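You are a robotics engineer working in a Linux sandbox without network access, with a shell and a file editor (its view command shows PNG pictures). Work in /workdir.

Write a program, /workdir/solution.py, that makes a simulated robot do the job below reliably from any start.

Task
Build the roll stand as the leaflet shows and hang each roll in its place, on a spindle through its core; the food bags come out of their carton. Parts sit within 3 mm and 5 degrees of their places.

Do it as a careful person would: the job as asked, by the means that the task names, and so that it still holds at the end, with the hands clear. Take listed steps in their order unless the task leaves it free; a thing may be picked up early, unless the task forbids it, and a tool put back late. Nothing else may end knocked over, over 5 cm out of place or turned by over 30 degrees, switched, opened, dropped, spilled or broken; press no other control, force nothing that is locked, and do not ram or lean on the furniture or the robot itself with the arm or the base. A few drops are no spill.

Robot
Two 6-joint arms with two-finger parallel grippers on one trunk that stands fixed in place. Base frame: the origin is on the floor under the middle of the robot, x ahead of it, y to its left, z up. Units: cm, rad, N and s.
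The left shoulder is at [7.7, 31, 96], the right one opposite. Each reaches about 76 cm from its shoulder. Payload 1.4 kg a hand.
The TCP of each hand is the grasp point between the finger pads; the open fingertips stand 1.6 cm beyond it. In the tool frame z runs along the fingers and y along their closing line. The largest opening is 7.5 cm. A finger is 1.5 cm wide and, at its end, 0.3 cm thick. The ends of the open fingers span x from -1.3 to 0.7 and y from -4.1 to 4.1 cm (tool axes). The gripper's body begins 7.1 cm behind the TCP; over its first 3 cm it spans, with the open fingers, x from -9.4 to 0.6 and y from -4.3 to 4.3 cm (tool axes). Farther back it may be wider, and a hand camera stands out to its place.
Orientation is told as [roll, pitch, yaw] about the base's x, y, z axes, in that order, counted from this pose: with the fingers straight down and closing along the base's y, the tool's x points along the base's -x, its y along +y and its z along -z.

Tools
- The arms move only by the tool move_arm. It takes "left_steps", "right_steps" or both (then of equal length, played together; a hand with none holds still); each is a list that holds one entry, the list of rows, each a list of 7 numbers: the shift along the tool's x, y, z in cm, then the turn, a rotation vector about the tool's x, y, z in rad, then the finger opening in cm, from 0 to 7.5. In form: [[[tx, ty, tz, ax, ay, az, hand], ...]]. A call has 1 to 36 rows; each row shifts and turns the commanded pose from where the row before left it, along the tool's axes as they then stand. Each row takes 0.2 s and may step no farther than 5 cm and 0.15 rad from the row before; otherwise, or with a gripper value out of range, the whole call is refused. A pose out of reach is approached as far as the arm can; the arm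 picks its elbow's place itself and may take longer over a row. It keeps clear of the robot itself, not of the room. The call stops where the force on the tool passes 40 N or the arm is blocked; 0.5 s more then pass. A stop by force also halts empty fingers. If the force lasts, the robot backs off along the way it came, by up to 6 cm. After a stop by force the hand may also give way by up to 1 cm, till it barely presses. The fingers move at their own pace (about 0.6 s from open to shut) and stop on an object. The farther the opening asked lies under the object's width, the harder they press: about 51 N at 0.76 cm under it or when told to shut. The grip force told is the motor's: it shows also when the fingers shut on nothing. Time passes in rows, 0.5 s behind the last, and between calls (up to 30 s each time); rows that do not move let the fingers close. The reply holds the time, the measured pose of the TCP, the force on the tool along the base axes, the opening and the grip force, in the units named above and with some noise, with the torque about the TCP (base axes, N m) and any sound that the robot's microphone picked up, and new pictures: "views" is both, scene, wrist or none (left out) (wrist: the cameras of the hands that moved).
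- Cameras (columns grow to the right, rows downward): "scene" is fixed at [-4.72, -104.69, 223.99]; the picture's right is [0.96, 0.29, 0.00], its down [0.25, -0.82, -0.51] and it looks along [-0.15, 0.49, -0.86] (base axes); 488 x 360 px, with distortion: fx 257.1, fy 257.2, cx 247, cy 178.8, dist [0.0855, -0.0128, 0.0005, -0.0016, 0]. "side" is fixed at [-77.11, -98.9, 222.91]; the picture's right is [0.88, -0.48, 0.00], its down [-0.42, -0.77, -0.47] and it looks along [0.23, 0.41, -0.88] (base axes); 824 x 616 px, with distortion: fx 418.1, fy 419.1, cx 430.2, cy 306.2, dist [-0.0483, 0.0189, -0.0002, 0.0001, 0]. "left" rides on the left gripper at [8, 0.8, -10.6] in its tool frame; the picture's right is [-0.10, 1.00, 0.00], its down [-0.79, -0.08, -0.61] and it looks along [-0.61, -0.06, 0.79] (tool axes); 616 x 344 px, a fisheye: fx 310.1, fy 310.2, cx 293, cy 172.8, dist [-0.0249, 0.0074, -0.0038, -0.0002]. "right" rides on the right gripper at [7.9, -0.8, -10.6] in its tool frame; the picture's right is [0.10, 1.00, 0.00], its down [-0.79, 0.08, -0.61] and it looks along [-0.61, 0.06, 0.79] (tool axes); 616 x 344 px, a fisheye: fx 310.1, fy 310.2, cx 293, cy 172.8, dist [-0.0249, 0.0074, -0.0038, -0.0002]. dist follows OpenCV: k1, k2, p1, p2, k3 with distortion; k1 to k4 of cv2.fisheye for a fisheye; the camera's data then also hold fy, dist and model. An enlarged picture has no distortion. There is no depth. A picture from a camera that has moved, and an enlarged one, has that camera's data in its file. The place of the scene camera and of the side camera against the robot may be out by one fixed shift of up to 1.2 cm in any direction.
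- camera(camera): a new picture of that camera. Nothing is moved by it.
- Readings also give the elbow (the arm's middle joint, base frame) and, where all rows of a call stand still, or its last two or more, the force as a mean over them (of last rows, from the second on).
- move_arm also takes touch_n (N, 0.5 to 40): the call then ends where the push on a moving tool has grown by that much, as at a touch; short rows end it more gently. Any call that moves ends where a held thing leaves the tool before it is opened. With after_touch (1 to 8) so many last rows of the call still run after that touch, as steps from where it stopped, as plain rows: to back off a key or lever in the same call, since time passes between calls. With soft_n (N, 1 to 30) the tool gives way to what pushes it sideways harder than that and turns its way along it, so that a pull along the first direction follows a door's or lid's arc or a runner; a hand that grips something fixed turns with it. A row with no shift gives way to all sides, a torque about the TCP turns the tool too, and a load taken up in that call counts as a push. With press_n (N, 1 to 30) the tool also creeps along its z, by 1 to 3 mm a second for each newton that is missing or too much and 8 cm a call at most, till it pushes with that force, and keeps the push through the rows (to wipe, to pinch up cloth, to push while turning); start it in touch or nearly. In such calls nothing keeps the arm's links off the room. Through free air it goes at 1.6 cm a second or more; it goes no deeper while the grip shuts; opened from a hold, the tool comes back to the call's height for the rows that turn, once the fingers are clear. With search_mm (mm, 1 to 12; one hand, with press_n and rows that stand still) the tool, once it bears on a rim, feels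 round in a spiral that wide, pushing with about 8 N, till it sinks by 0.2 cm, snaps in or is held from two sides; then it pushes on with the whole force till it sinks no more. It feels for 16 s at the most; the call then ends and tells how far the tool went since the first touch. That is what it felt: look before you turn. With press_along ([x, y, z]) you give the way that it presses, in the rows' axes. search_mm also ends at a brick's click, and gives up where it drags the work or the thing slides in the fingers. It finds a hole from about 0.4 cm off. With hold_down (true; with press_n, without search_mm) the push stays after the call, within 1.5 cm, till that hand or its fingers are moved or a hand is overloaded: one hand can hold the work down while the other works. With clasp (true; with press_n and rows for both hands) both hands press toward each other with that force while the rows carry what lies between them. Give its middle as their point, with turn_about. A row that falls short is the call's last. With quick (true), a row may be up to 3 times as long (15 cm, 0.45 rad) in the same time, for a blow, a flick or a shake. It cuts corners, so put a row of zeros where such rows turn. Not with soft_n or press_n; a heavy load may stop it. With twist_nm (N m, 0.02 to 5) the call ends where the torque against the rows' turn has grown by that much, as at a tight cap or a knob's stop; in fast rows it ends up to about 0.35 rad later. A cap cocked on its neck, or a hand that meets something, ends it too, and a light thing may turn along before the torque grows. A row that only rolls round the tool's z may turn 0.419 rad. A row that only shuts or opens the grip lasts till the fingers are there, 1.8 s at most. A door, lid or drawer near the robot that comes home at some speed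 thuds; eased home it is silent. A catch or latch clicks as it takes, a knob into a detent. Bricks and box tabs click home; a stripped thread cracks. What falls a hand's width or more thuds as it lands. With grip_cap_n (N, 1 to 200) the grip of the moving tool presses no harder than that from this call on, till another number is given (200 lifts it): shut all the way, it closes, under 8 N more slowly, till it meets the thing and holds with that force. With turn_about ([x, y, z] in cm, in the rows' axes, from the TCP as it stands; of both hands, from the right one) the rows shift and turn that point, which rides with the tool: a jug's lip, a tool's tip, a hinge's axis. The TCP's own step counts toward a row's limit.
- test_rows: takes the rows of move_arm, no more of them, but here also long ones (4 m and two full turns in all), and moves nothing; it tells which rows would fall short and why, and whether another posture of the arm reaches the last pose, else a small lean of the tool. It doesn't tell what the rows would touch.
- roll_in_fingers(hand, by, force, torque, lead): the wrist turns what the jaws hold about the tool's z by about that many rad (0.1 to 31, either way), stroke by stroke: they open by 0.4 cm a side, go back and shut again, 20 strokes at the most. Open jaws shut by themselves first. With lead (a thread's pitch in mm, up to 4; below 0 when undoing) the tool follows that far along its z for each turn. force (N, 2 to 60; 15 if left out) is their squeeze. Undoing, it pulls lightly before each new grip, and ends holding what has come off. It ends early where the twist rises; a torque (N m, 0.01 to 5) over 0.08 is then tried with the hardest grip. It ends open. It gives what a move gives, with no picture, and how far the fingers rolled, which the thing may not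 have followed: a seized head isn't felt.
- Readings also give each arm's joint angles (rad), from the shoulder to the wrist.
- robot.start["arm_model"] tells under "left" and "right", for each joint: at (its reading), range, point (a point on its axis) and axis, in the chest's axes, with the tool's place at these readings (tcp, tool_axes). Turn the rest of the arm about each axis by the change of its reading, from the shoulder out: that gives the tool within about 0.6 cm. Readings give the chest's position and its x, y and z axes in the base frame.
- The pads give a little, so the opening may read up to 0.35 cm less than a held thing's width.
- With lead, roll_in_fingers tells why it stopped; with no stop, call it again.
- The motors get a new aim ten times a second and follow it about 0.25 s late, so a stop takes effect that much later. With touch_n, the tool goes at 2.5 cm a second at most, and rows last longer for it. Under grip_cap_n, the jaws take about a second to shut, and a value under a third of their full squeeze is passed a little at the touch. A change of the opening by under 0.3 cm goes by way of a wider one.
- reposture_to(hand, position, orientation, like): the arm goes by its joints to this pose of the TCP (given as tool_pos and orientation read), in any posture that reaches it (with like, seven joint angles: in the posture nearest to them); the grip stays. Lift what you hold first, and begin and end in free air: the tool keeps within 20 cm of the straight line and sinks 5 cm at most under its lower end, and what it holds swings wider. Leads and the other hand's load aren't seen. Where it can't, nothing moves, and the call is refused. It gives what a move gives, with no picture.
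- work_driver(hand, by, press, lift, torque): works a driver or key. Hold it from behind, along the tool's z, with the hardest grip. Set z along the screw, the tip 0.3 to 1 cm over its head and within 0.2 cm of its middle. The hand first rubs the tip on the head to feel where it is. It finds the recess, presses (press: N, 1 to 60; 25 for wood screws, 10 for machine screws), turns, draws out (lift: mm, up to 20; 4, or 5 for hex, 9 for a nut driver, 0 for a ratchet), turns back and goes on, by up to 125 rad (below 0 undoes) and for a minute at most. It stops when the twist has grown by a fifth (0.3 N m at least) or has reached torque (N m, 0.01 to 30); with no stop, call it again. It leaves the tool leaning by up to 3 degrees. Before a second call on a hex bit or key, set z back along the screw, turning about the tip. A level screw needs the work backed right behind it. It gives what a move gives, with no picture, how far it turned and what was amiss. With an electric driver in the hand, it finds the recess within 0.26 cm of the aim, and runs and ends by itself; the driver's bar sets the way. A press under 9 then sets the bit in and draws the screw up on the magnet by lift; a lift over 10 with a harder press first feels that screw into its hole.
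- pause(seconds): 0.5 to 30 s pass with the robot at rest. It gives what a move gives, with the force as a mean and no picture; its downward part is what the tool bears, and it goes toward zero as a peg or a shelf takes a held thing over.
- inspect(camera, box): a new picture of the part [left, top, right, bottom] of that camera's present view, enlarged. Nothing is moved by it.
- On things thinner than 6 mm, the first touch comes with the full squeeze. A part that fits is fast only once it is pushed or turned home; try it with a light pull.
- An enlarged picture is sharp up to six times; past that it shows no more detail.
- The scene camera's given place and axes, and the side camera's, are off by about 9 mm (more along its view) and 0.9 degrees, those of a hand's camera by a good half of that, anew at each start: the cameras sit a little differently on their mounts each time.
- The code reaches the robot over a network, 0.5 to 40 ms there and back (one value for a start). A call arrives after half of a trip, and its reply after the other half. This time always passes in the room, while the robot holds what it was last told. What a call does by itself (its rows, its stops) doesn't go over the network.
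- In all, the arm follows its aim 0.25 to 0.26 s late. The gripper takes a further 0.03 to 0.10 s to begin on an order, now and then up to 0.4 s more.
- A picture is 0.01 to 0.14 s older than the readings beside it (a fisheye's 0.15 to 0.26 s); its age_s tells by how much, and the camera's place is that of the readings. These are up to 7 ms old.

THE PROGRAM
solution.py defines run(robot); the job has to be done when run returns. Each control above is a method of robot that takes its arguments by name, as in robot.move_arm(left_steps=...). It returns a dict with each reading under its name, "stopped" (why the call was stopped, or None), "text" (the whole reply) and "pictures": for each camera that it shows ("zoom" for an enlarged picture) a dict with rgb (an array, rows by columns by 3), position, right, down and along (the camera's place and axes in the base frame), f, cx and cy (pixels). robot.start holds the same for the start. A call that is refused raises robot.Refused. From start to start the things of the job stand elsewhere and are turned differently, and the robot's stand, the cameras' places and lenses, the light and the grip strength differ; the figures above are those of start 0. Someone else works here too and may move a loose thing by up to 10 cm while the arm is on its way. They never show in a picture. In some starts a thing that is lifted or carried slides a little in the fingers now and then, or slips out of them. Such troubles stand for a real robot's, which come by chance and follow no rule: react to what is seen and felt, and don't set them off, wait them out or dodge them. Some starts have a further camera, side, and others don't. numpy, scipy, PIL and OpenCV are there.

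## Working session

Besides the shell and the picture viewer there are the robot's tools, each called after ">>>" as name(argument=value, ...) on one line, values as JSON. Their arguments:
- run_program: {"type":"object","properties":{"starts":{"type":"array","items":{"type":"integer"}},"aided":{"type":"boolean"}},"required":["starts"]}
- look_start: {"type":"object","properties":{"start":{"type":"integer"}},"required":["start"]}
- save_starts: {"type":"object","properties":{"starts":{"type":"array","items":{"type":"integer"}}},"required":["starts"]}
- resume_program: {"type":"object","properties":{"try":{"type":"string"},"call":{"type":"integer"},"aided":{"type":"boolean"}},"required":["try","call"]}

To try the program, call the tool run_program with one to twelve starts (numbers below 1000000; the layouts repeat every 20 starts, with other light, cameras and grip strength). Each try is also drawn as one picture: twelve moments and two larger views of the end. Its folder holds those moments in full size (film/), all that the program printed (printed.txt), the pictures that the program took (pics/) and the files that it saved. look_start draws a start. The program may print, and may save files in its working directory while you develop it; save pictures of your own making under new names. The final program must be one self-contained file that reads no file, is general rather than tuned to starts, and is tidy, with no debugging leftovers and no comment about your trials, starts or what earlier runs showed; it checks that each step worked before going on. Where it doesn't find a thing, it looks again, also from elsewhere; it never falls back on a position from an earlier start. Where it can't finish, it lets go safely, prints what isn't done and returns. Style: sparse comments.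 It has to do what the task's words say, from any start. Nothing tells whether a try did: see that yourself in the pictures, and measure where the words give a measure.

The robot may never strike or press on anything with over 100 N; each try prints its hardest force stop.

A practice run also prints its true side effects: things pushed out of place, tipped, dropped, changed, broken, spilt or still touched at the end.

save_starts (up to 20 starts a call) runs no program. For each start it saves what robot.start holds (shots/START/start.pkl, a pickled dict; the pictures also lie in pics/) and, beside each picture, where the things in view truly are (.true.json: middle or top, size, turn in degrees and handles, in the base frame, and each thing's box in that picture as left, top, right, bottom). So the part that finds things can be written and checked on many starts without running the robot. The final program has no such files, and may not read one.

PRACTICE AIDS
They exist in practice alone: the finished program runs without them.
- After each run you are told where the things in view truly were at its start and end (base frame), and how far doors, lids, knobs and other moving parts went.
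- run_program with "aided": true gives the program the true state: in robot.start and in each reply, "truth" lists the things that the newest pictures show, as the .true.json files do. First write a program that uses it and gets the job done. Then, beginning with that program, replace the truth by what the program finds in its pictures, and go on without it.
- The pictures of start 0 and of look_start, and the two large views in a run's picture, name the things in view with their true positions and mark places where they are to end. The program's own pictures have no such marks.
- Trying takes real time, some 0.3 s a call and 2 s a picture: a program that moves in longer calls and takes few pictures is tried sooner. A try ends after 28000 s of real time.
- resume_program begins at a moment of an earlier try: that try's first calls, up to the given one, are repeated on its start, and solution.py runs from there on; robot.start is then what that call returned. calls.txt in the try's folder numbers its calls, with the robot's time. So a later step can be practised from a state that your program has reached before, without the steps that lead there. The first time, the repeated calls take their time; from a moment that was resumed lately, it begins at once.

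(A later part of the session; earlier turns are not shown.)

```bash
cd /workdir && ls runs/031_start208/pics | sed -n 30,70p | tr '\n' ' '; python3 mont.py v/m.png 3 0.7 runs/031_start208/pics/{005_left,025_right,026_right}.png $(ls runs/031_start208/pics/*.png | sed -n 16,21p); cat src/j_run.py
```

```text
026_right.png 030_left.json 030_left.png 031_zoom.json 031_zoom.png 032_zoom.json 032_zoom.png 037_left.json 037_left.png 040_left.json 040_left.png 047_left.json 047_left.png 053_right.json 053_right.png 054_left.json 054_left.png 054_right.json 054_right.png 058_left.json 058_left.png 059_zoom.json 059_zoom.png 060_zoom.json 060_zoom.png 064_left.json 064_left.png 068_left.json 068_left.png 073_left.json 073_left.png 078_right.json 078_right.png 079_zoom.json 079_zoom.png 080_zoom.json 080_zoom.png 084_right.json 084_right.png 088_right.json 088_right.png 

# ---------------------------------------------------------------- the whole job

def strayed(part):
    """Whether a part that has been picked up stands away from where it stood at first."""
    return part.home is not None and (abs(offset(part.home, part.place))[[0, 1, 5]] > (2.5, 2.5, 0.3)).any()


class Job(Hanger):
    """Does one step after another, and picks up the thread after a setback."""

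    def survey(self):
        """The left hand finds the racks and the base; these then give the right hand its bearings."""
        self.find_board()
        for region in LEFT_SIDE + [MIDDLE]:
            self.scan(region, [self.left])
        absent = [part for part in self.things if not self.in_rack(part)]
        self.things = [part for part in self.things if part not in absent]
        base, carton, *rolls = laid_out(self.board)
        white = Part("white", ROLLS["white"], IN_CARTON, carton)
        white.doubt = SEEN
        self.missing = [base, carton, *rolls, white, *absent]
        self.spot(base, [base.place])
        self.park(self.left)
        self.recent.append(self.take_bearings(self.right, False))
        self.place_trunk()
        for region in RIGHT_SIDE * 2:
            self.scan(region, [self.right])
        self.base, self.carton = base, carton
        self.nest(base)
        self.retrieve()

    def in_rack(self, part):
        place, merit = part.place, self.try_place(part, self.recent, 2 * SEEN)
        part.place, part.doubt = place, None
        return merit > 0.55

    def guesses(self, part):
        """Places in the board's axes at which a missing part may well be."""
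        poses = [part.pose]
        if part.name == "white" and self.carton in self.things:
            poses += list(self.carton.pose @ IN_CARTON @ shift((0, -2.5, -5, -7.5, 2.5, 5)))
        if part.shape is SPINDLE:
            for roll in self.loose_rolls():
                if np.linalg.norm(roll.pose[:3, 3] - part.pose[:3, 3]) < 20:
                    poses += list(unspun(roll.pose) @ shift(np.arange(-15, 16, 3), 0, -CORE_PLAY))
        if isinstance(part.shape, Rod) and all(seat.parts for seat in self.grooves):
            poses += [self.base.pose @ raised(berth.places[0], CORE_PLAY * (part.shape is SPINDLE))
                      for berth in self.berths if not berth.parts]
        slides = (0, -3, 3, -6, 6) if part.shape in (PANEL, RAIL, SPINDLE) else (0,)
        resting = [place @ shift(x) for x in slides for place in rests(part)]
        return [inv(self.board.pose) @ pose for pose in poses] + resting

    def loose_rolls(self):
        return [roll for name in ROLLS for roll in self.named(name) if not self.slot_of(roll)]

    def nest(self, part):
        """Notes what a part that has been found lies in, and which way round the base is to be built on."""
        if self.in_carton(part):
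            self.stow(part)
        if part is self.base and len(self.family(part)) == 1 and not -0.75 * np.pi < heading(part.pose) <= 0.25 * np.pi:
            part.place = part.place @ turn(Z, np.pi)
        for seat in [seat for seat in self.grooves + self.notches if seat.name == part.name and not seat.parts]:
            for place in seat.places[apart(self.base.pose @ seat.places, part.pose, 11) < 0.6]:
                part.holder, part.place, part.doubt, seat.parts = self.base, place, None, {part: place}
        for roll in self.loose_rolls() * (part.shape is SPINDLE):
            ends = apply(inv(roll.pose) @ part.pose, [(-ROLL_HALF, 0, 0), (ROLL_HALF, 0, 0)])
            if np.linalg.norm(ends[:, 1:], axis=1).max() < CORE_R and abs(ends[:, 0]).min() < 1.3 * ROLL_HALF:
                self.rest(part, roll)

    def retrieve(self):
        """Looks for all that is missing. What is not found stays missing."""
        for part in list(self.missing):
            if part in self.missing and self.find(part, self.guesses(part)):
                self.nest(part)

    def step(self):
        """Does the next thing that is to be done; tells whether there was one."""
        if self.base not in self.things:
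            raise Trouble("the base is missing")
        slot = next((slot for slot in self.slots if not slot.parts), None)
        if slot in self.berths:
            self.load(slot)
        elif slot in self.notches:
            self.fill(slot)
        elif slot and any(later.parts for later in self.notches):
            raise Trouble(f"the {slot.label} is out of place under the rails")
        elif slot:
            self.fill(slot, self.grooves[1] if slot is self.grooves[0] else None)
        elif strayed(self.carton):
            self.move_carton(self.carton.home)
        else:
            for slot in self.slots[::-1]:
                self.audit(slot, self.hands, 1.3)
            return False
        return True

    def recover(self, setbacks):
        """Finds out how things stand. After every second setback in a row, rolls and spindles are taken up afresh."""
        for hand in self.hands:
            self.relax(hand)
            if hand.held and self.in_carton(hand.held):
                roll = hand.held
                self.let_go(hand, self.carton)
                self.stow(roll)
            self.rise(hand, 1.5)
        for hand in self.hands * (setbacks == 3):
            self.scan(MIDDLE, [hand])
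        for hand, part in [(hand, hand.held) for hand in self.hands if hand.held]:
            seen = self.seek(self.other(hand), part)
            for thing in self.contents(part):
                if seen and not self.seek(self.other(hand), thing):
                    self.forget(thing)
            if not seen or part is self.carton or (setbacks % 2 == 0 and isinstance(part.shape, Rod)):
                self.put_back(hand)
            if not seen:
                self.forget(part)
        if self.base in self.things and not self.seek(min(self.hands, key=lambda hand: bool(hand.held)), self.base):
            self.forget(self.base)
        self.retrieve()

    def work(self):
        setbacks = 0
        for _ in range(45):
            try:
                if self.base is None:
                    self.survey()
                elif setbacks:
                    self.recover(setbacks)
                if not self.step():
                    return True
                setbacks = 0
            except Exception as trouble:
                print(f"Setback: {trouble}.")
                setbacks += 1
                if setbacks > 7:
                    break
        return False

    def withdraw(self):
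        """Sets down what is still held, and takes the hands clear of the work."""
        for hand in self.hands * 3:
            try:
                if hand.held:
                    self.put_back(hand)
                self.park(hand)
            except Exception as trouble:
                print(f"Setback: {trouble}.")


def run(robot):
    job = Job(robot)
    done = job.work()
    job.withdraw()
    undone = [slot.label for slot in job.slots if not slot.parts] or ["putting the carton back and the last check"]
    print("The stand is built and the rolls hang." if done else f"Not done: {', '.join(undone)}.")
```

View /workdir/v/m.png

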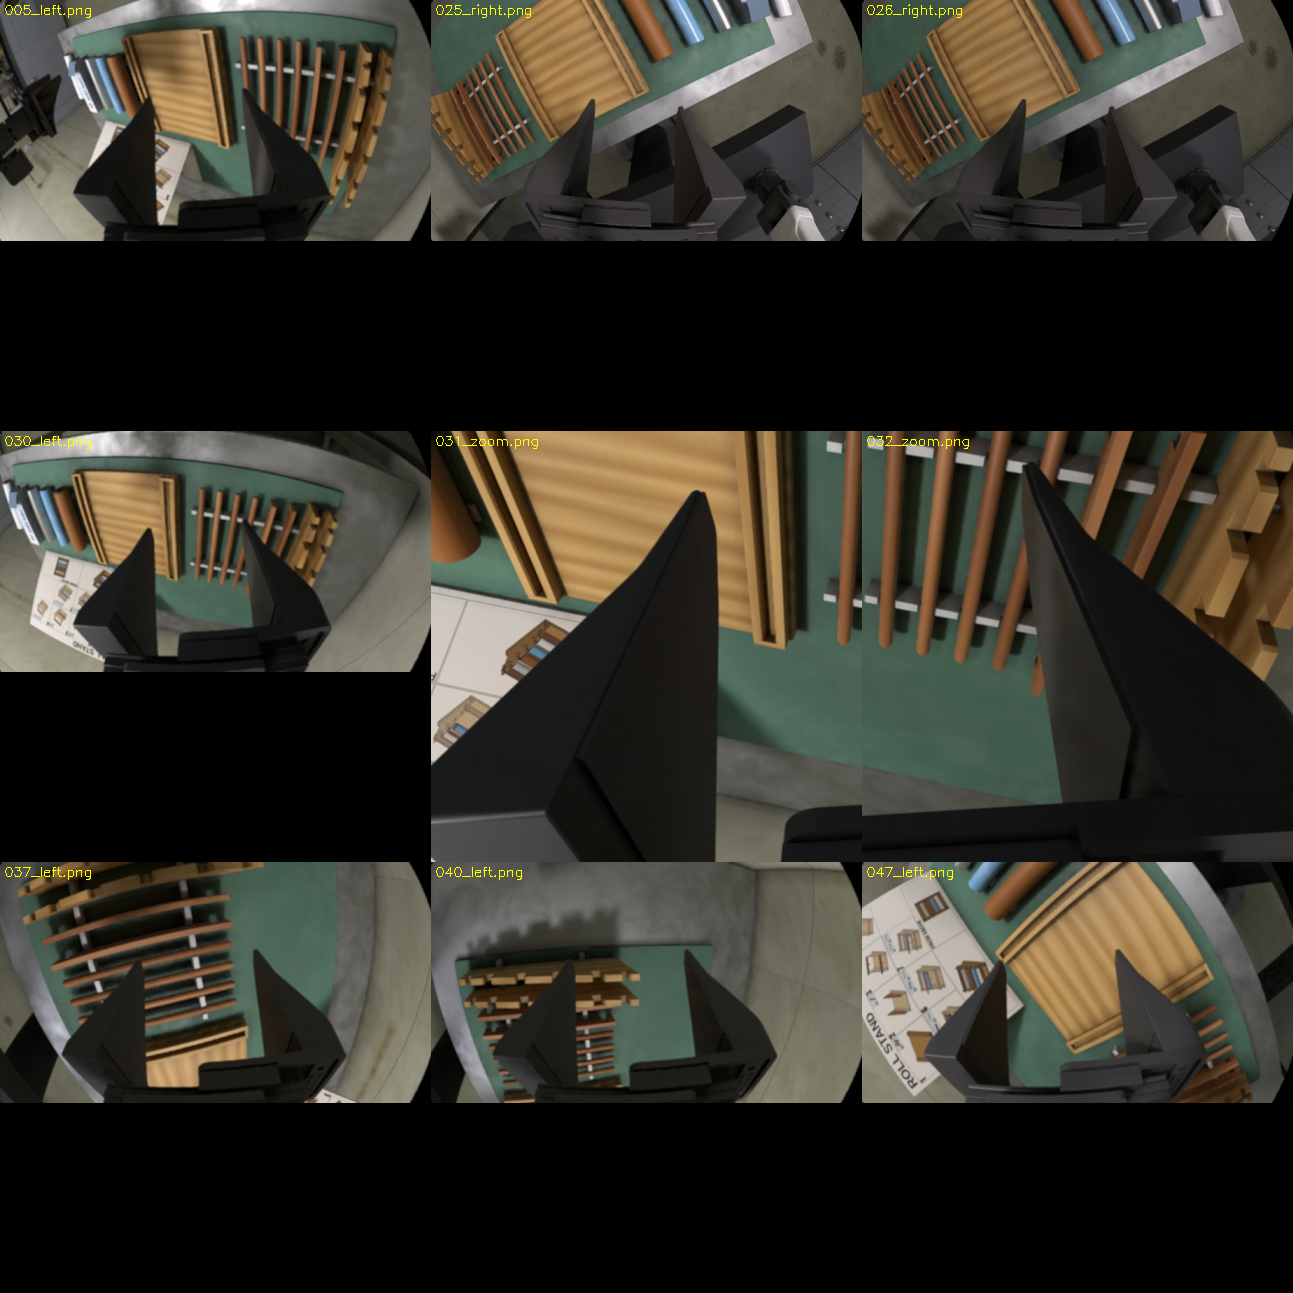

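```bash
cd /workdir && cat src/c_vision.py; cat runs/031_start208/pics/025_right.json | head -c 900
```

```text
# ---------------------------------------------------------------- seeing

# log(R/G) and log(B/G) of each colour: its middle, the half-length of its streak and its width.
CHROMA = {GREEN: ((-0.28, -0.135), (0.07, 0.04), 0.07), WOOD: ((0.25, -0.53), (0.08, -0.22), 0.065),
          BROWN: ((0.39, -0.46), (0.08, -0.2), 0.075), BLUE: ((-0.27, 0.2), (0.08, -0.04), 0.08),
          GREY: ((0.0, -0.05), (0.01, -0.11), 0.07)}
# How well a colour seen (columns) stands for a colour expected (rows).
AKIN = np.array([[1, 0.02, 0.02, 0.1, 0.2, 0.5], [0.02, 1, 0.6, 0.02, 0.06, 0.3], [0.02, 0.6, 1, 0.02, 0.1, 0.4],
                 [0.1, 0.02, 0.02, 1, 0.3, 0.2], [0.25, 0.1, 0.1, 0.3, 1, 0.6], [0.2, 0.2, 0.2, 0.2, 0.8, 1],
                 [0.8, 0.6, 0.6, 0.8, 0.8, 0.8], [0.1, 0.8, 1, 0.5, 0.9, 1], [0.1, 0.9, 1, 0.1, 0.6, 1]], np.float32)


def camera_pose(picture):
    T = along(picture["position"])
    T[:3, :3] = Rotation.from_matrix(np.array([picture[k] for k in ("right", "down", "along")]).T).as_matrix()
    return T


def sample(image, uv):
    """The image's values at any array of pixel positions."""
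    if image.ndim > 2 and image.shape[2] > 4:
        return np.concatenate([sample(image[..., :4].copy(), uv), sample(image[..., 4:].copy(), uv)], -1)
    flat = np.asarray(uv, np.float32).reshape(-1, 2)
    padded = np.zeros((-(-max(len(flat), 1) // 1024) * 1024, 2), np.float32)
    padded[:len(flat)] = flat
    out = cv2.remap(image, padded.reshape(-1, 1024, 2), None, cv2.INTER_LINEAR, borderMode=cv2.BORDER_REPLICATE)
    return out.reshape(len(padded), -1)[:len(flat)].reshape(uv.shape[:-1] + image.shape[2:])


def chroma_of(rgb):
    return np.log((rgb[..., [0, 2]] + 4) / (rgb[..., 1:2] + 4))


def colour_odds(chroma, blur=0.0, sharpness=1.0):
    odds = []
    for middle, streak, width in CHROMA.values():
        d, streak = chroma - np.float32(middle), np.float32(streak)
        d = d - np.clip(d @ streak / (streak @ streak), -1, 1)[..., None] * streak
        odds.append((1 + (d ** 2).sum(-1) / (4 * ((width / sharpness) ** 2 + blur))) ** -4)
    return np.stack(odds, -1)


def white_balance(picture):
    """The gains of R, G and B that bring the picture's colours nearest to the known ones."""
    rgb = cv2.blur(picture["rgb"].astype(np.float32), (3, 3))[::8, ::8].reshape(-1, 3)
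    chroma = chroma_of(rgb[(rgb.max(1) > 50) & (rgb.max(1) < 250)])

    def score(tint):
        return np.log(colour_odds(chroma - tint[:, None], 0, 1.6).sum(-1) + 0.01).sum(1)

    red, blue = climb(score, [0.4] * 2, 600, 3)
    return np.exp([-1.08 * red, 0, -1.08 * blue]).astype(np.float32)


class View:
    """One picture from a hand's camera, whole or enlarged."""

    def __init__(self, picture, camera, gains):
        self.camera, self.blockers = camera, []
        self.dist = picture["dist"] if picture.get("model") == "fisheye" else None
        self.focal = np.array([picture["f"], picture.get("fy", picture["f"])])
        self.centre = np.array([picture["cx"], picture["cy"]]) - 0.5
        self.rgb = cv2.GaussianBlur(picture["rgb"] * gains, (0, 0), 0.7)
        self.size = np.array(self.rgb.shape[1::-1])
        odds = colour_odds(chroma_of(self.rgb), (2.0 / (self.rgb[..., 1] + 4)) ** 2)
        odds /= odds.sum(-1, keepdims=True)
        dark = np.clip((38 - self.rgb.max(-1, keepdims=True)) / 24, 0, 1)
        dark = dark * np.maximum(odds[..., GREY:], dark ** 2)
        self.colours = np.concatenate([odds * (1 - dark), dark], -1).astype(np.float32)
        self.akin = self.colours @ AKIN.T

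    @property
    def pose(self):
        return self.camera.pose

    def frozen(self, moving):
        """A copy that stays good after the hands have gone on."""
        view = copy.copy(self)
        view.camera = Part("camera", None, self.pose)
        view.blockers = [Part(part.name, part.shape, part.pose) for part in moving]
        return view

    def warp(self, angle):
        a2 = angle ** 2
        return angle * (1 + a2 * (self.dist[0] + a2 * (self.dist[1] + a2 * (self.dist[2] + a2 * self.dist[3]))))

    def pixels(self, p):
        """Where points, given in the camera's axes, show."""
        if self.dist is None:
            return self.centre + self.focal * p[..., :2] / np.maximum(p[..., 2:], 1e-3)
        r = np.maximum(np.hypot(p[..., :1], p[..., 1:2]), 1e-9)
        return self.centre + self.focal * p[..., :2] * self.warp(np.minimum(np.arctan2(r, p[..., 2:]), 1.4)) / r

    def rays(self, uv):
        m = (uv - self.centre) / self.focal
        if self.dist is None:
            return unit(np.concatenate([m, np.ones_like(m[..., :1])], -1))
        table = np.linspace(0, 1.4, 200)
        angle = np.interp(np.linalg.norm(m, axis=-1, keepdims=True), self.warp(table), table)
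        return np.concatenate([unit(m) * np.sin(angle), np.cos(angle)], -1)

    def shows(self, p, margin=4):
        uv = self.pixels(p)
        return ((uv >= margin) & (uv < self.size - 1 - margin)).all(-1) & (unit(p)[..., 2] > 0.48)

    def grid(self, step):
        """Pixel positions all over the picture."""
        return np.stack(np.meshgrid(*(np.arange(step / 2 - 0.5, n, step) for n in self.size)), -1)


def cast(eye, rays, parts):
    """For rays from a camera at pose eye: the distance, part, colour and normal of what each meets."""
    depth, which = np.full(len(rays), np.inf), np.full(len(rays), -1)
    colour, normal = np.full(len(rays), OTHER), np.tile(Z, (len(rays), 1))
    for k, part in enumerate(parts):
        pose = part.pose
        M = inv(pose) @ eye
        index, t, c, n = part.shape.cast(M[:3, 3], rays @ M[:3, :3].T)
        nearer = t < depth[index]
        index = index[nearer]
        depth[index], which[index], colour[index], normal[index] = t[nearer], k, c[nearer], n[nearer] @ pose[:3, :3].T
    return depth, which, colour, normal


def in_sight(eye, points, parts):
    """Which points, given in the camera's axes, nothing hides."""
    return cast(eye, unit(points), parts)[0] > np.linalg.norm(points, axis=1) - 1.0


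def outline(view, parts, wanted):
    """The marks of the wanted parts that should show as clean edges, and what lies to each side of them."""
    eye, found, parts = view.pose, [], parts + view.blockers
    for k, part in enumerate(parts):
        if part in wanted:
            M = inv(eye) @ part.pose
            points, tangents = part.shape.marks(inv(M)[:3, 3])
            found.append(np.c_[apply(M, points), tangents @ M[:3, :3].T, np.full(len(points), k), tangents[:, 0]])
    found = np.vstack(found)
    found = found[view.shows(found[:, :3], 6)]
    p, owner = found[:, :3], found[:, 6].astype(int)
    uv = view.pixels(p)
    slope = np.stack([view.pixels(p + 1e-3 * axis) - uv for axis in np.eye(3)], -1) * 1e3
    normal = unit(np.einsum("nij,nj->ni", slope, found[:, 3:6])) @ [[0, 1], [-1, 0]]
    cells = np.c_[(uv / 4).round(), (2 * np.abs(normal[:, 0])).round(), owner]
    rays = view.rays(uv[:, None] + normal[:, None] * np.array([-3.2, -0.9, 0.9, 3.2])[:, None])
    depth, which, colour, facing = (a.reshape(len(p), 4, *a.shape[1:]) for a in cast(eye, rays.reshape(-1, 3), parts))
    far = np.linalg.norm(p, axis=1)[:, None]
    bright = np.array([DARK not in part.shape.colours for part in parts])[owner, None]
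    colour = np.where((colour == DARK) & bright & (depth > far + 4), OTHER, colour)
    own = (which[:, 1:3] == owner[:, None]) & (np.abs(depth[:, 1:3] - far) < 0.6 + far * 0.015)
    keep = own.any(1) & (depth[:, 1:3] > far - 0.8 - far * 0.015).all(1)
    surface = np.where(colour == HOLE, CARD, colour)
    keep &= (surface[:, 0] == surface[:, 1]) & (surface[:, 2] == surface[:, 3])
    keep &= ((colour != DARK) | (which == owner[:, None])).all(1) & (colour != DARK).any(1)
    alike = np.einsum("nkd,nkd->nk", facing[:, :3], facing[:, 1:])
    round_side = np.array([isinstance(part.shape, Rod) for part in parts] + [False])[which[:, 1:3]]
    crease = ((alike[:, [0, 2]] > 0.95) | round_side).all(1) & ((alike[:, 1] < 0.8) | (which[:, 1] != which[:, 2]))
    keep = np.flatnonzero(keep & ((colour[:, 1] != colour[:, 2]) | crease))
    keep = keep[np.unique(cells[keep], axis=0, return_index=True)[1]]
    lit = np.where(round_side.any(1), 0, facing[:, 2, 2] - facing[:, 1, 2])
    dark = np.isin(colour[:, 1:3], (DARK, HOLE))
    lit = np.where(dark.any(1), np.where(dark[:, 0], 1, -1), lit)
    pull = np.einsum("ni,nij->nj", normal, slope) @ eye[:3, :3].T
    return dict(point=apply(eye, p[keep]), pull=pull[keep], uv=uv[keep], normal=normal[keep], owner=owner[keep],
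                sides=colour[keep, 1:3], lit=lit[keep], across=np.abs(found[keep, 7]) < 0.5)


def edges_near(view, marks, reach, count=4):
    """For each mark, the offsets (px) of the likeliest edges along its normal, and their merits."""
    steps = np.arange(-reach - 4, reach + 4.1, 0.5)
    uv = marks["uv"][:, None] + marks["normal"][:, None] * steps[:, None]
    beside = marks["normal"][:, None, ::-1] * (1.2, -1.2)
    rgb = sum(sample(view.rgb, uv + k * beside) for k in (-1, 0, 1)) / 3
    rise = gaussian_filter1d(rgb, 1.2, axis=1, order=1) * 2
    light = rise.mean(-1)
    tint = np.linalg.norm(rise - light[..., None], axis=-1)
    rows = np.arange(len(uv))
    differ = ((marks["sides"][:, 0] != marks["sides"][:, 1]) & (marks["sides"].max(1) < DARK))[:, None]
    strength = np.hypot(light * np.where(differ, 0.45, 1), tint * np.where(differ, 2, 1))
    akin = sample(view.akin, uv)
    before, after = akin[rows, :, marks["sides"][:, 0]], akin[rows, :, marks["sides"][:, 1]]
    match = np.roll(before, 5, 1) * np.roll(after, -5, 1)
    swapped = np.roll(before, -5, 1) * np.roll(after, 5, 1)
    same = np.maximum(np.roll(before * after, 5, 1), np.roll(before * after, -5, 1))
    match = np.where(differ, np.maximum(match - 0.6 * np.maximum(swapped, same), 0.15 * match), 0.6 * match)
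    match *= np.where(~differ & (light * marks["lit"][:, None] < 0) & (abs(marks["lit"]) > 0.4)[:, None], 0.3, 1)
    contrast = strength / (rgb.mean(-1) + 25)
    left, right = np.roll(strength, 1, 1), np.roll(strength, -1, 1)
    merit = match * contrast ** 2 / (contrast ** 2 + 0.025 ** 2) * ((strength > left) & (strength >= right))
    merit[:, np.abs(steps) > reach] = 0
    place = steps + 0.25 * np.clip((right - left) / np.maximum(2 * strength - left - right, 1e-6), -1, 1)
    best = np.argsort(-merit * np.exp(-0.5 * (steps / reach) ** 2), axis=1)[:, :count]
    return place[rows[:, None], best], merit[rows[:, None], best]


def spread(*sigmas):
    """A covariance from the shifts' sigmas (cm) and the turns' (degrees)."""
    return np.diag(np.r_[sigmas[:3], np.radians(sigmas[3:])] ** 2)


def carried(cov, T):
    """A covariance of nudges to some frame, told for the frame that lies at T in it."""
    R = T[:3, :3].T
    A = np.block([[R, -R @ np.cross(np.eye(3), T[:3, 3])], [np.zeros((3, 3)), R]])
    return A @ cov @ A.T


class Fit:
    """Moves hands and parts, each within its covariance, till their edges lie on those in the views."""

    def __init__(self, views, parts, wanted, doubts):
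        self.views, self.parts, self.wanted = views, parts, wanted
        self.movers = list(doubts)
        self.origins = [m.place.copy() for m in self.movers]
        self.root = block_diag(*[np.linalg.cholesky(cov + 1e-10 * np.eye(6)) for cov in doubts.values()])
        self.state, self.cov = np.zeros(len(self.root)), np.eye(len(self.root))
        self.information = np.eye(len(self.root))
        for width, starts in ((2.2, 24), (1.6, 6), (1.0, 0), (0.7, 0)):
            if not self.measure(width):
                break
            self.step(width, starts)

    def measure(self, width):
        rows = []
        for number, view in enumerate(self.views):
            marks = outline(view, self.parts, self.wanted)
            if not len(marks["uv"]):
                continue
            J = np.zeros((len(marks["uv"]), len(self.state)))
            for k, mover in enumerate(self.movers):
                moved = np.array([part.rides(mover) for part in self.parts])[marks["owner"]]
                pose = mover.pose
                pull = marks["pull"] @ pose[:3, :3] * (moved - float(view.camera.rides(mover)))[:, None]
                J[:, 6 * k:6 * k + 6] = np.c_[pull, np.cross(apply(inv(pose), marks["point"]), pull)]
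            J = J @ self.root
            doubt = np.sqrt(((J @ self.cov) * J).sum(1))
            reach = int(np.clip(3 * np.percentile(doubt, 97) + 2.5 * width, 4, 45))
            found = edges_near(view, marks, reach, 3 if reach < 10 else 6)
            place, merit = (np.pad(a, ((0, 0), (0, 6 - a.shape[1]))) for a in found)
            noise = np.hypot(0.6, 0.025 * np.linalg.norm(marks["pull"], axis=1))
            rows.append((J, place, merit, noise, marks["owner"], np.full(len(J), number), marks["across"],
                         marks["sides"][:, 0] != marks["sides"][:, 1]))
        self.owner = np.zeros(0, int)
        if rows:
            self.J, place, self.merit, self.noise, self.owner, self.view, self.across, self.bold = (
                np.concatenate(a) for a in zip(*rows))
            self.place = place + (self.J @ self.state)[:, None]
            # Parts with few marks count for more, so that each is fitted in its own right.
            self.weight = np.minimum(1.0, 120 / np.bincount(self.owner)[self.owner]) ** 0.5
        return bool(rows)

    def settle(self, state, widths):
        """Expectation-maximisation from a state; returns its score, the state and its information."""
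        for width in widths:
            sigma = self.noise * width / 0.6
            miss = self.place - (self.J @ state)[:, None]
            odds = self.merit * np.exp(-0.5 * (miss / sigma[:, None]) ** 2)
            total = odds.sum(1) + 0.08
            weight = self.weight * (1 - 0.08 / total) / (2.0 * sigma) ** 2
            mean = (odds * miss).sum(1) / np.maximum(total - 0.08, 1e-9)
            information = np.eye(len(state)) + self.J.T @ (weight[:, None] * self.J)
            state = state + np.linalg.solve(information, self.J.T @ (weight * mean) - state)
        return 0.25 * self.weight @ np.log(total / 0.08) - 0.5 * state @ state, state, information

    def step(self, width, starts):
        root = np.linalg.cholesky(self.cov)
        doubt = np.percentile(np.linalg.norm(self.J @ root, axis=1), 90)
        widths = np.geomspace(max(width, 0.6 * doubt), width, 5)
        tries = [self.settle(self.state, np.r_[widths, width]), self.settle(self.state, [width] * 4)]
        if doubt > 1.2 * width:
            for _ in range(starts):
                tries.append(self.settle(self.state + 1.2 * root @ RANDOM.normal(size=len(root)), widths[1:]))
        for k in range(0, len(root), 6):
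            for _ in range(starts // 4):
                kick = np.zeros(len(root))
                kick[k:k + 6] = 1.3 * RANDOM.normal(size=6)
                tries.append(self.settle(best_of(tries)[1] + root @ kick, [2 * width, width, width]))
        _, self.state, self.information = best_of(tries)
        self.cov = np.linalg.inv(self.information) * 4 + (self.cov * 0.08 if starts else 0)
        for mover, origin, d in zip(self.movers, self.origins, (self.root @ self.state).reshape(-1, 6)):
            mover.place = nudge(origin, d)

    def undo(self, mover):
        mover.place = self.origins[self.movers.index(mover)]

    def support(self, parts, view=None, across=False, clear=0.08):
        """How many marks of these parts were looked for, and the share of them that lie on an edge."""
        mine = np.isin(self.owner, [self.parts.index(p) for p in parts])
        if mine.any():
            mine &= (self.across | (not across)) & (view is None or self.view == self.views.index(view))
        if not mine.any():
            return 0, 0.0
        miss = np.abs(self.place - (self.J @ self.state)[:, None])
        hit = ((miss < 2 * self.noise[:, None]) * np.minimum(1, self.merit / clear)).max(1)
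        weight = np.where(self.bold, 1.0, 0.3)[mine]
        return int(mine.sum()), float(weight @ hit[mine] / weight.sum())

    def shows(self, part, extra=0.0):
        """Whether the edges of a part and of what is fixed in it were found, those across their length too."""
        family = [part] + [other for other in self.wanted if other.holder is part and other not in self.movers]
        (count, share), (ends, end_share) = self.support(family), self.support(family, across=True)
        least = {"silver": 0.5, "spindle": 0.65}.get(part.name, 0.6)
        return count >= 8 and share > least + extra and (end_share > 0.35 + 2 * extra or ends < 5)

    def doubt(self, mover):
        """The covariance left, in the mover's own axes."""
        rows = self.root[6 * self.movers.index(mover):][:6]
        return rows @ np.linalg.solve(self.information, rows.T)
{"position": [39.72, -18.7, 118.87], "right": [-0.4525, -0.8918, 0.0023], "down": [-0.8484, 0.4312, 0.3068], "along": [-0.2746, 0.1368, -0.9518], "f": 310.1, "cx": 293.0, "cy": 172.8, "fy": 310.2, "dist": [-0.0249, 0.0074, -0.0038, -0.0002], "model": "fisheye", "age_s": 0.184}
```

```bash
cd /workdir && sed -n 1,140p src/d_hand.py; grep -n "def climb" -A22 src/a_math.py; cat dev.py | head -60
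```

```text
# ---------------------------------------------------------------- hands

OPEN = 7.5
ARM_RADIUS = 4.5
BODY_SKIN = np.vstack([PALM.skin, CAMERA.skin])


def finger_skin(opening):
    half = np.asarray(opening)[..., None, None] / 2 * Y
    return np.concatenate([FINGERS[side].skin + side * half for side in (-1, 1)], -2)


class Hand:
    """An arm with its gripper and camera. Its true pose is its reading plus errors learnt from the pictures."""

    FRICTION = np.radians([0.12, 0.28, 0.16, 0.14, 0.14, 0.14])
    # Sigmas of the joints' offsets, their sag, the tool's offset, the shoulder's, and a rest that holds only nearby.
    ERRORS = np.r_[np.radians([0.6, 0.7, 0.8, 2.2, 2.2, 1.5, 0, 0.7, 0.7, 1.5, 2, 1]),
                   [0.3] * 3, [0.01] * 3, 1.2, 1.2, 0.5, 0.008, 0.008, 0.025, [0.09] * 3, [0.003] * 3]

    def __init__(self, name, start):
        self.name, self.side = name, 1 if name == "left" else -1
        self.chain = Chain(start["arm_model"][name], np.array(start["chest position"]))
        self.mean, self.cov = np.zeros(30), np.eye(30)
        self.fingers = [Part("finger", FINGERS[side], np.eye(4), self) for side in (-1, 1)]
        self.body = self.fingers + [Part("palm", PALM, np.eye(4), self), Part("camera", CAMERA, np.eye(4), self)]
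        lengths = np.linalg.norm(np.diff(self.chain.points[1:], axis=0), axis=1)
        self.links = [plain(OTHER, rings([(-3, ARM_RADIUS), (n + 3, ARM_RADIUS)], 8)) for n in lengths]
        self.held, self.girth, self.opening = None, 0.0, OPEN
        self.lag, self.drag, self.seen_at = np.zeros((3, 6))
        self.read(start)
        self.command = self.reading
        picture = start["pictures"][name]
        self.camera = Part("camera", None, inv(self.reading) @ camera_pose(picture), self)
        self.gains = white_balance(picture)
        self.lens = View(picture, self.camera, self.gains)

    def read(self, reply):
        self.reading = along(reply[self.name + "_tool_pos"])
        self.reading[:3, :3] = Rotation.from_euler("xyz", reply[self.name + "_orientation"]).as_matrix()
        self.reading = self.reading @ FINGERS_DOWN
        self.q = self.chain.solve(self.reading)[0]
        self.width, self.force = reply[self.name + "_width"], np.array(reply[self.name + "_force"])
        for finger, side in zip(self.fingers, (-1, 1)):
            finger.place = shift(y=side * max(self.width, 0) / 2)
        self.place = self.pose_at(self.q)
        self.arm = self.arm_at(self.q)

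    def skeleton(self, q):
        """Where a point on each joint's axis truly lies."""
        errors = self.mean * self.ERRORS
        points = self.chain.joints(q + errors[:6])[1]
        return points + errors[18:21] + np.cross(errors[21:24], points - self.chain.points[0])

    def arm_at(self, q):
        joints = self.skeleton(q)
        return [Part("arm", link, along(a) @ pointing(b - a)) for link, a, b in zip(self.links, joints[1:], joints[2:])]

    def ghost(self, pose):
        """The arm and the gripper as they will stand with the tool at this pose."""
        return self.arm_at(self.solve(pose)[0]) + [Part(part.name, part.shape, pose @ part.place) for part in self.body]

    @property
    def pose(self):
        return self.place

    def rides(self, other):
        return self is other

    def nearness(self, q):
        return np.exp(-np.linalg.norm(q - self.seen_at, axis=-1) / 0.6)

    def slopes(self, q):
        """How each unknown error moves the tool at these joint angles, in the tool's axes."""
        T, points, axes = self.chain.joints(q)
        R, tcp = T[..., :3, :3], T[..., None, :3, 3]
        joints = np.concatenate([np.cross(axes, tcp - points) @ R, axes @ R], -1)
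        load = (axes * np.cross((tcp + points[..., 5:, :]) / 2 - points, -Z)).sum(-1, keepdims=True) / 40
        shoulder = np.block([[R, 0 * R], [np.cross(np.eye(3), tcp - points[..., :1, :]) @ R, R]])
        tool = np.broadcast_to(np.eye(6), joints.shape)
        rest = tool * self.nearness(q)[..., None, None]
        return np.concatenate([joints, joints * load, tool, shoulder, rest], -2) * self.ERRORS[:, None]

    def pose_at(self, q):
        return nudge(self.chain.pose(q), self.mean @ self.slopes(q))

    def solve(self, T):
        """Joint angles that truly bring the tool to these poses, and the room left to the limits."""
        q, room = self.chain.solve(T)
        for _ in range(2):
            q, room = self.chain.solve(T @ inv(nudge(np.eye(4), self.mean @ self.slopes(q))))
        return q, room

    def reaches(self, *poses):
        """The least room over stacks of poses, element by element."""
        return np.min([self.solve(T)[1] for T in np.broadcast_arrays(*poses)], axis=0)

    def way_to(self, *poses):
        """Joint angles along straight lines from here through these poses."""
        path, room = self.solve(line(self.pose, *poses))
        if room[1:].min() < min(room[0], 0) - 0.03:
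            raise Trouble(f"the {self.name} hand cannot reach along its way")
        return np.vstack([self.q, path[1:]])

    def doubt(self):
        """The covariance of the tool's true pose, before a look."""
        keep = np.r_[np.ones(24), np.full(6, 0.9 * self.nearness(self.q))]
        self.mean, self.cov = self.mean * keep, self.cov * np.outer(keep, keep) + np.diag(1 - keep ** 2)
        self.seen_at = self.q
        self.place = self.pose_at(self.q)
        A = self.slopes(self.q)
        return A.T @ self.cov @ A

    def learn(self, cov):
        """Takes in that a look has put the tool at self.place, with this covariance."""
        A = self.slopes(self.q)
        before = A.T @ self.cov @ A
        gain = self.cov @ A @ inv(before)
        self.mean = self.mean + gain @ offset(self.pose_at(self.q), self.place)
        self.cov = self.cov - gain @ (before - cov) @ gain.T

    def restart(self, place):
        """Drops what has been learnt, and takes in that the tool is at about this pose."""
        self.mean, self.cov = np.zeros(30), np.eye(30)
        cov, self.place = 0.05 * self.doubt(), place
        self.learn(cov)

    def shoulder(self):
        return self.skeleton(self.q)[0]

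    def bones(self, q):
        """Points along the arm's links."""
        points = self.skeleton(q)
        shares = np.linspace(0.2, 1, 5)[:, None]
        links = [points[..., k:k + 1, :] * (1 - shares) + points[..., k + 1:k + 2, :] * shares for k in (1, 2)]
        return np.concatenate(links + [points[..., 4:, :]], -2)

    def rows(self, path, pace):
127:def climb(score, widths, first=1800, rounds=9):
128-    """The point of highest score within these widths about zero, by random search."""
129-    tries = RANDOM.uniform(-1, 1, (first, len(widths))) * widths
130-    for k in range(rounds):
131-        scores = np.concatenate([score(some) for some in np.array_split(tries, len(tries) // 300)])
132-        best = tries[np.argsort(-scores)[:20]]
133-        tries = np.repeat(best, 30, 0) + RANDOM.normal(size=(600, len(widths))) * widths * 0.25 * 0.72 ** k
134-        tries = np.vstack([best, np.clip(tries, -np.array(widths), widths)])
135-    return best[0]
136-
137-
138-class Chain:
139-    """Kinematics of one arm: a yaw joint, three pitch joints and a yaw-roll wrist."""
140-
141-    JOINTS = [0, 1, 3, 4, 5, 6]
142-    LEVEL = np.array([0, 0, np.pi / 2, 0, np.pi / 2, 0])
143-
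144-    def __init__(self, model, chest):
145-        self.at = np.array(model["at"])[self.JOINTS]
146-        self.limits = np.array(model["range"])[self.JOINTS]
147-        self.points = np.array(model["point"])[self.JOINTS] + chest
148-        self.axes = unit(np.array(model["axis"])[self.JOINTS])
149-        self.tool = shift(*(np.array(model["tcp"]) + chest))
"""offline helpers"""
import glob,pickle,json,time
for f in sorted(glob.glob('/workdir/src/[a-y]_*.py')): exec(compile(open(f).read(),f,'exec'))
from lay import layout
from mont import mont
np.set_printoptions(precision=2,suppress=True,linewidth=170)
def rpy(p,o):
    T=shift(*p);T[:3,:3]=Rotation.from_euler('xyz',o).as_matrix();return T@FINGERS_DOWN
class H:
    def __init__(s,pose,mount): s.place=pose;s.mount=mount
    @property
    def pose(s): return s.place
def hand_parts(h,w):
    return [Part('f',FINGERS[s],shift(0,s*w/2,0),h) for s in(-1,1)]+[Part('palm',PALM,np.eye(4),h)]
def truth_parts(s):
    L=layout(s);B=flat_pose(*L['org'],BOARD_Z,L['yaw'])
    P=[Part('board',BOARD,B),Part('rack',RACK,B),Part('leaflet',LEAFLET,B),Part('base',BASE,flat_pose(*L['base'],BOARD_Z,L['byaw']))]
    for t in L['T']:
        n=t['name'];c=t['centre'];y=np.radians(t['yaw'])
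        if abs(wrap(y-L['yaw']))<0.012:y=L['yaw']
        if 'panel' in n:P.append(Part('panel',PANEL,flat_pose(c[0],c[1],75,y)))
        if 'rail' in n:P.append(Part('rail',RAIL,flat_pose(c[0],c[1],75.5,y)))
        if 'spindle' in n:P.append(Part('spindle',SPINDLE,flat_pose(*c,y)))
        if 'carton' in n:P+= [Part('carton',CARTON,B@shift(0.3,-40.7,0)),Part('flap',FLAP,B@shift(0.3,-40.7,0))]
        for k in ROLLS:
            if n.startswith(k):P.append(Part(k,ROLLS[k],flat_pose(*c,y)))
    return P
def draw(view,parts,wanted=None,sc=2,gamma=0.7):
    m=outline(view,parts,wanted or parts);pl,me=edges_near(view,m,4,3)
    im=cv2.resize((255*(view.rgb[...,::-1]/255)**gamma).astype(np.uint8),None,fx=sc,fy=sc,interpolation=cv2.INTER_CUBIC)
    hit=((np.abs(pl)<1.3)&(me>0.06)).any(1)
    for uv,h,sd in zip(m['uv'],hit,m['sides']):
        cv2.circle(im,tuple(((uv+.5)*sc*16-8).astype(int)),14,((0,255,0) if sd[0]!=sd[1] else (255,200,0)) if h else (0,0,255),-1,cv2.LINE_AA,4)
    return im
PAL=np.array([(60,160,60),(60,200,240),(20,80,170),(240,140,40),(170,170,170),(0,0,0),(255,0,255)],np.float32)
def classes(view): return (view.colours@PAL[:6]).astype(np.uint8)
def bgr(view,g=0.7): return (255*(view.rgb[...,::-1]/255)**g).astype(np.uint8)
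class R: pass
_SH={**{k:v for k,v in list(globals().items()) if isinstance(v,Shape)},**{'roll:'+k:v for k,v in ROLLS.items()},**{f'finger:{k}':v for k,v in FINGERS.items()}}
class _Un(pickle.Unpickler):
    def persistent_load(s,k): return None if k=='robot' else globals()[k[6:]] if k.startswith('class:') else _SH.get(k)
def revive(v):
    rgb=v.rgb;cam,bl=v.camera,v.blockers;pic=dict(rgb=rgb,f=v.focal[0],fy=v.focal[1],cx=v.centre[0]+.5,cy=v.centre[1]+.5)
    if v.dist is not None: pic.update(dist=v.dist,model='fisheye')
    G=cv2.GaussianBlur;cv2.GaussianBlur=lambda a,*k:a
    try: v.__init__(pic,cam,np.ones(3,np.float32))
    finally: cv2.GaussianBlur=G
    v.blockers=bl
def load(p):
    d=_Un(open(p,'rb')).load()
    for v in d.get('views',[]): revive(v)
    return d
```

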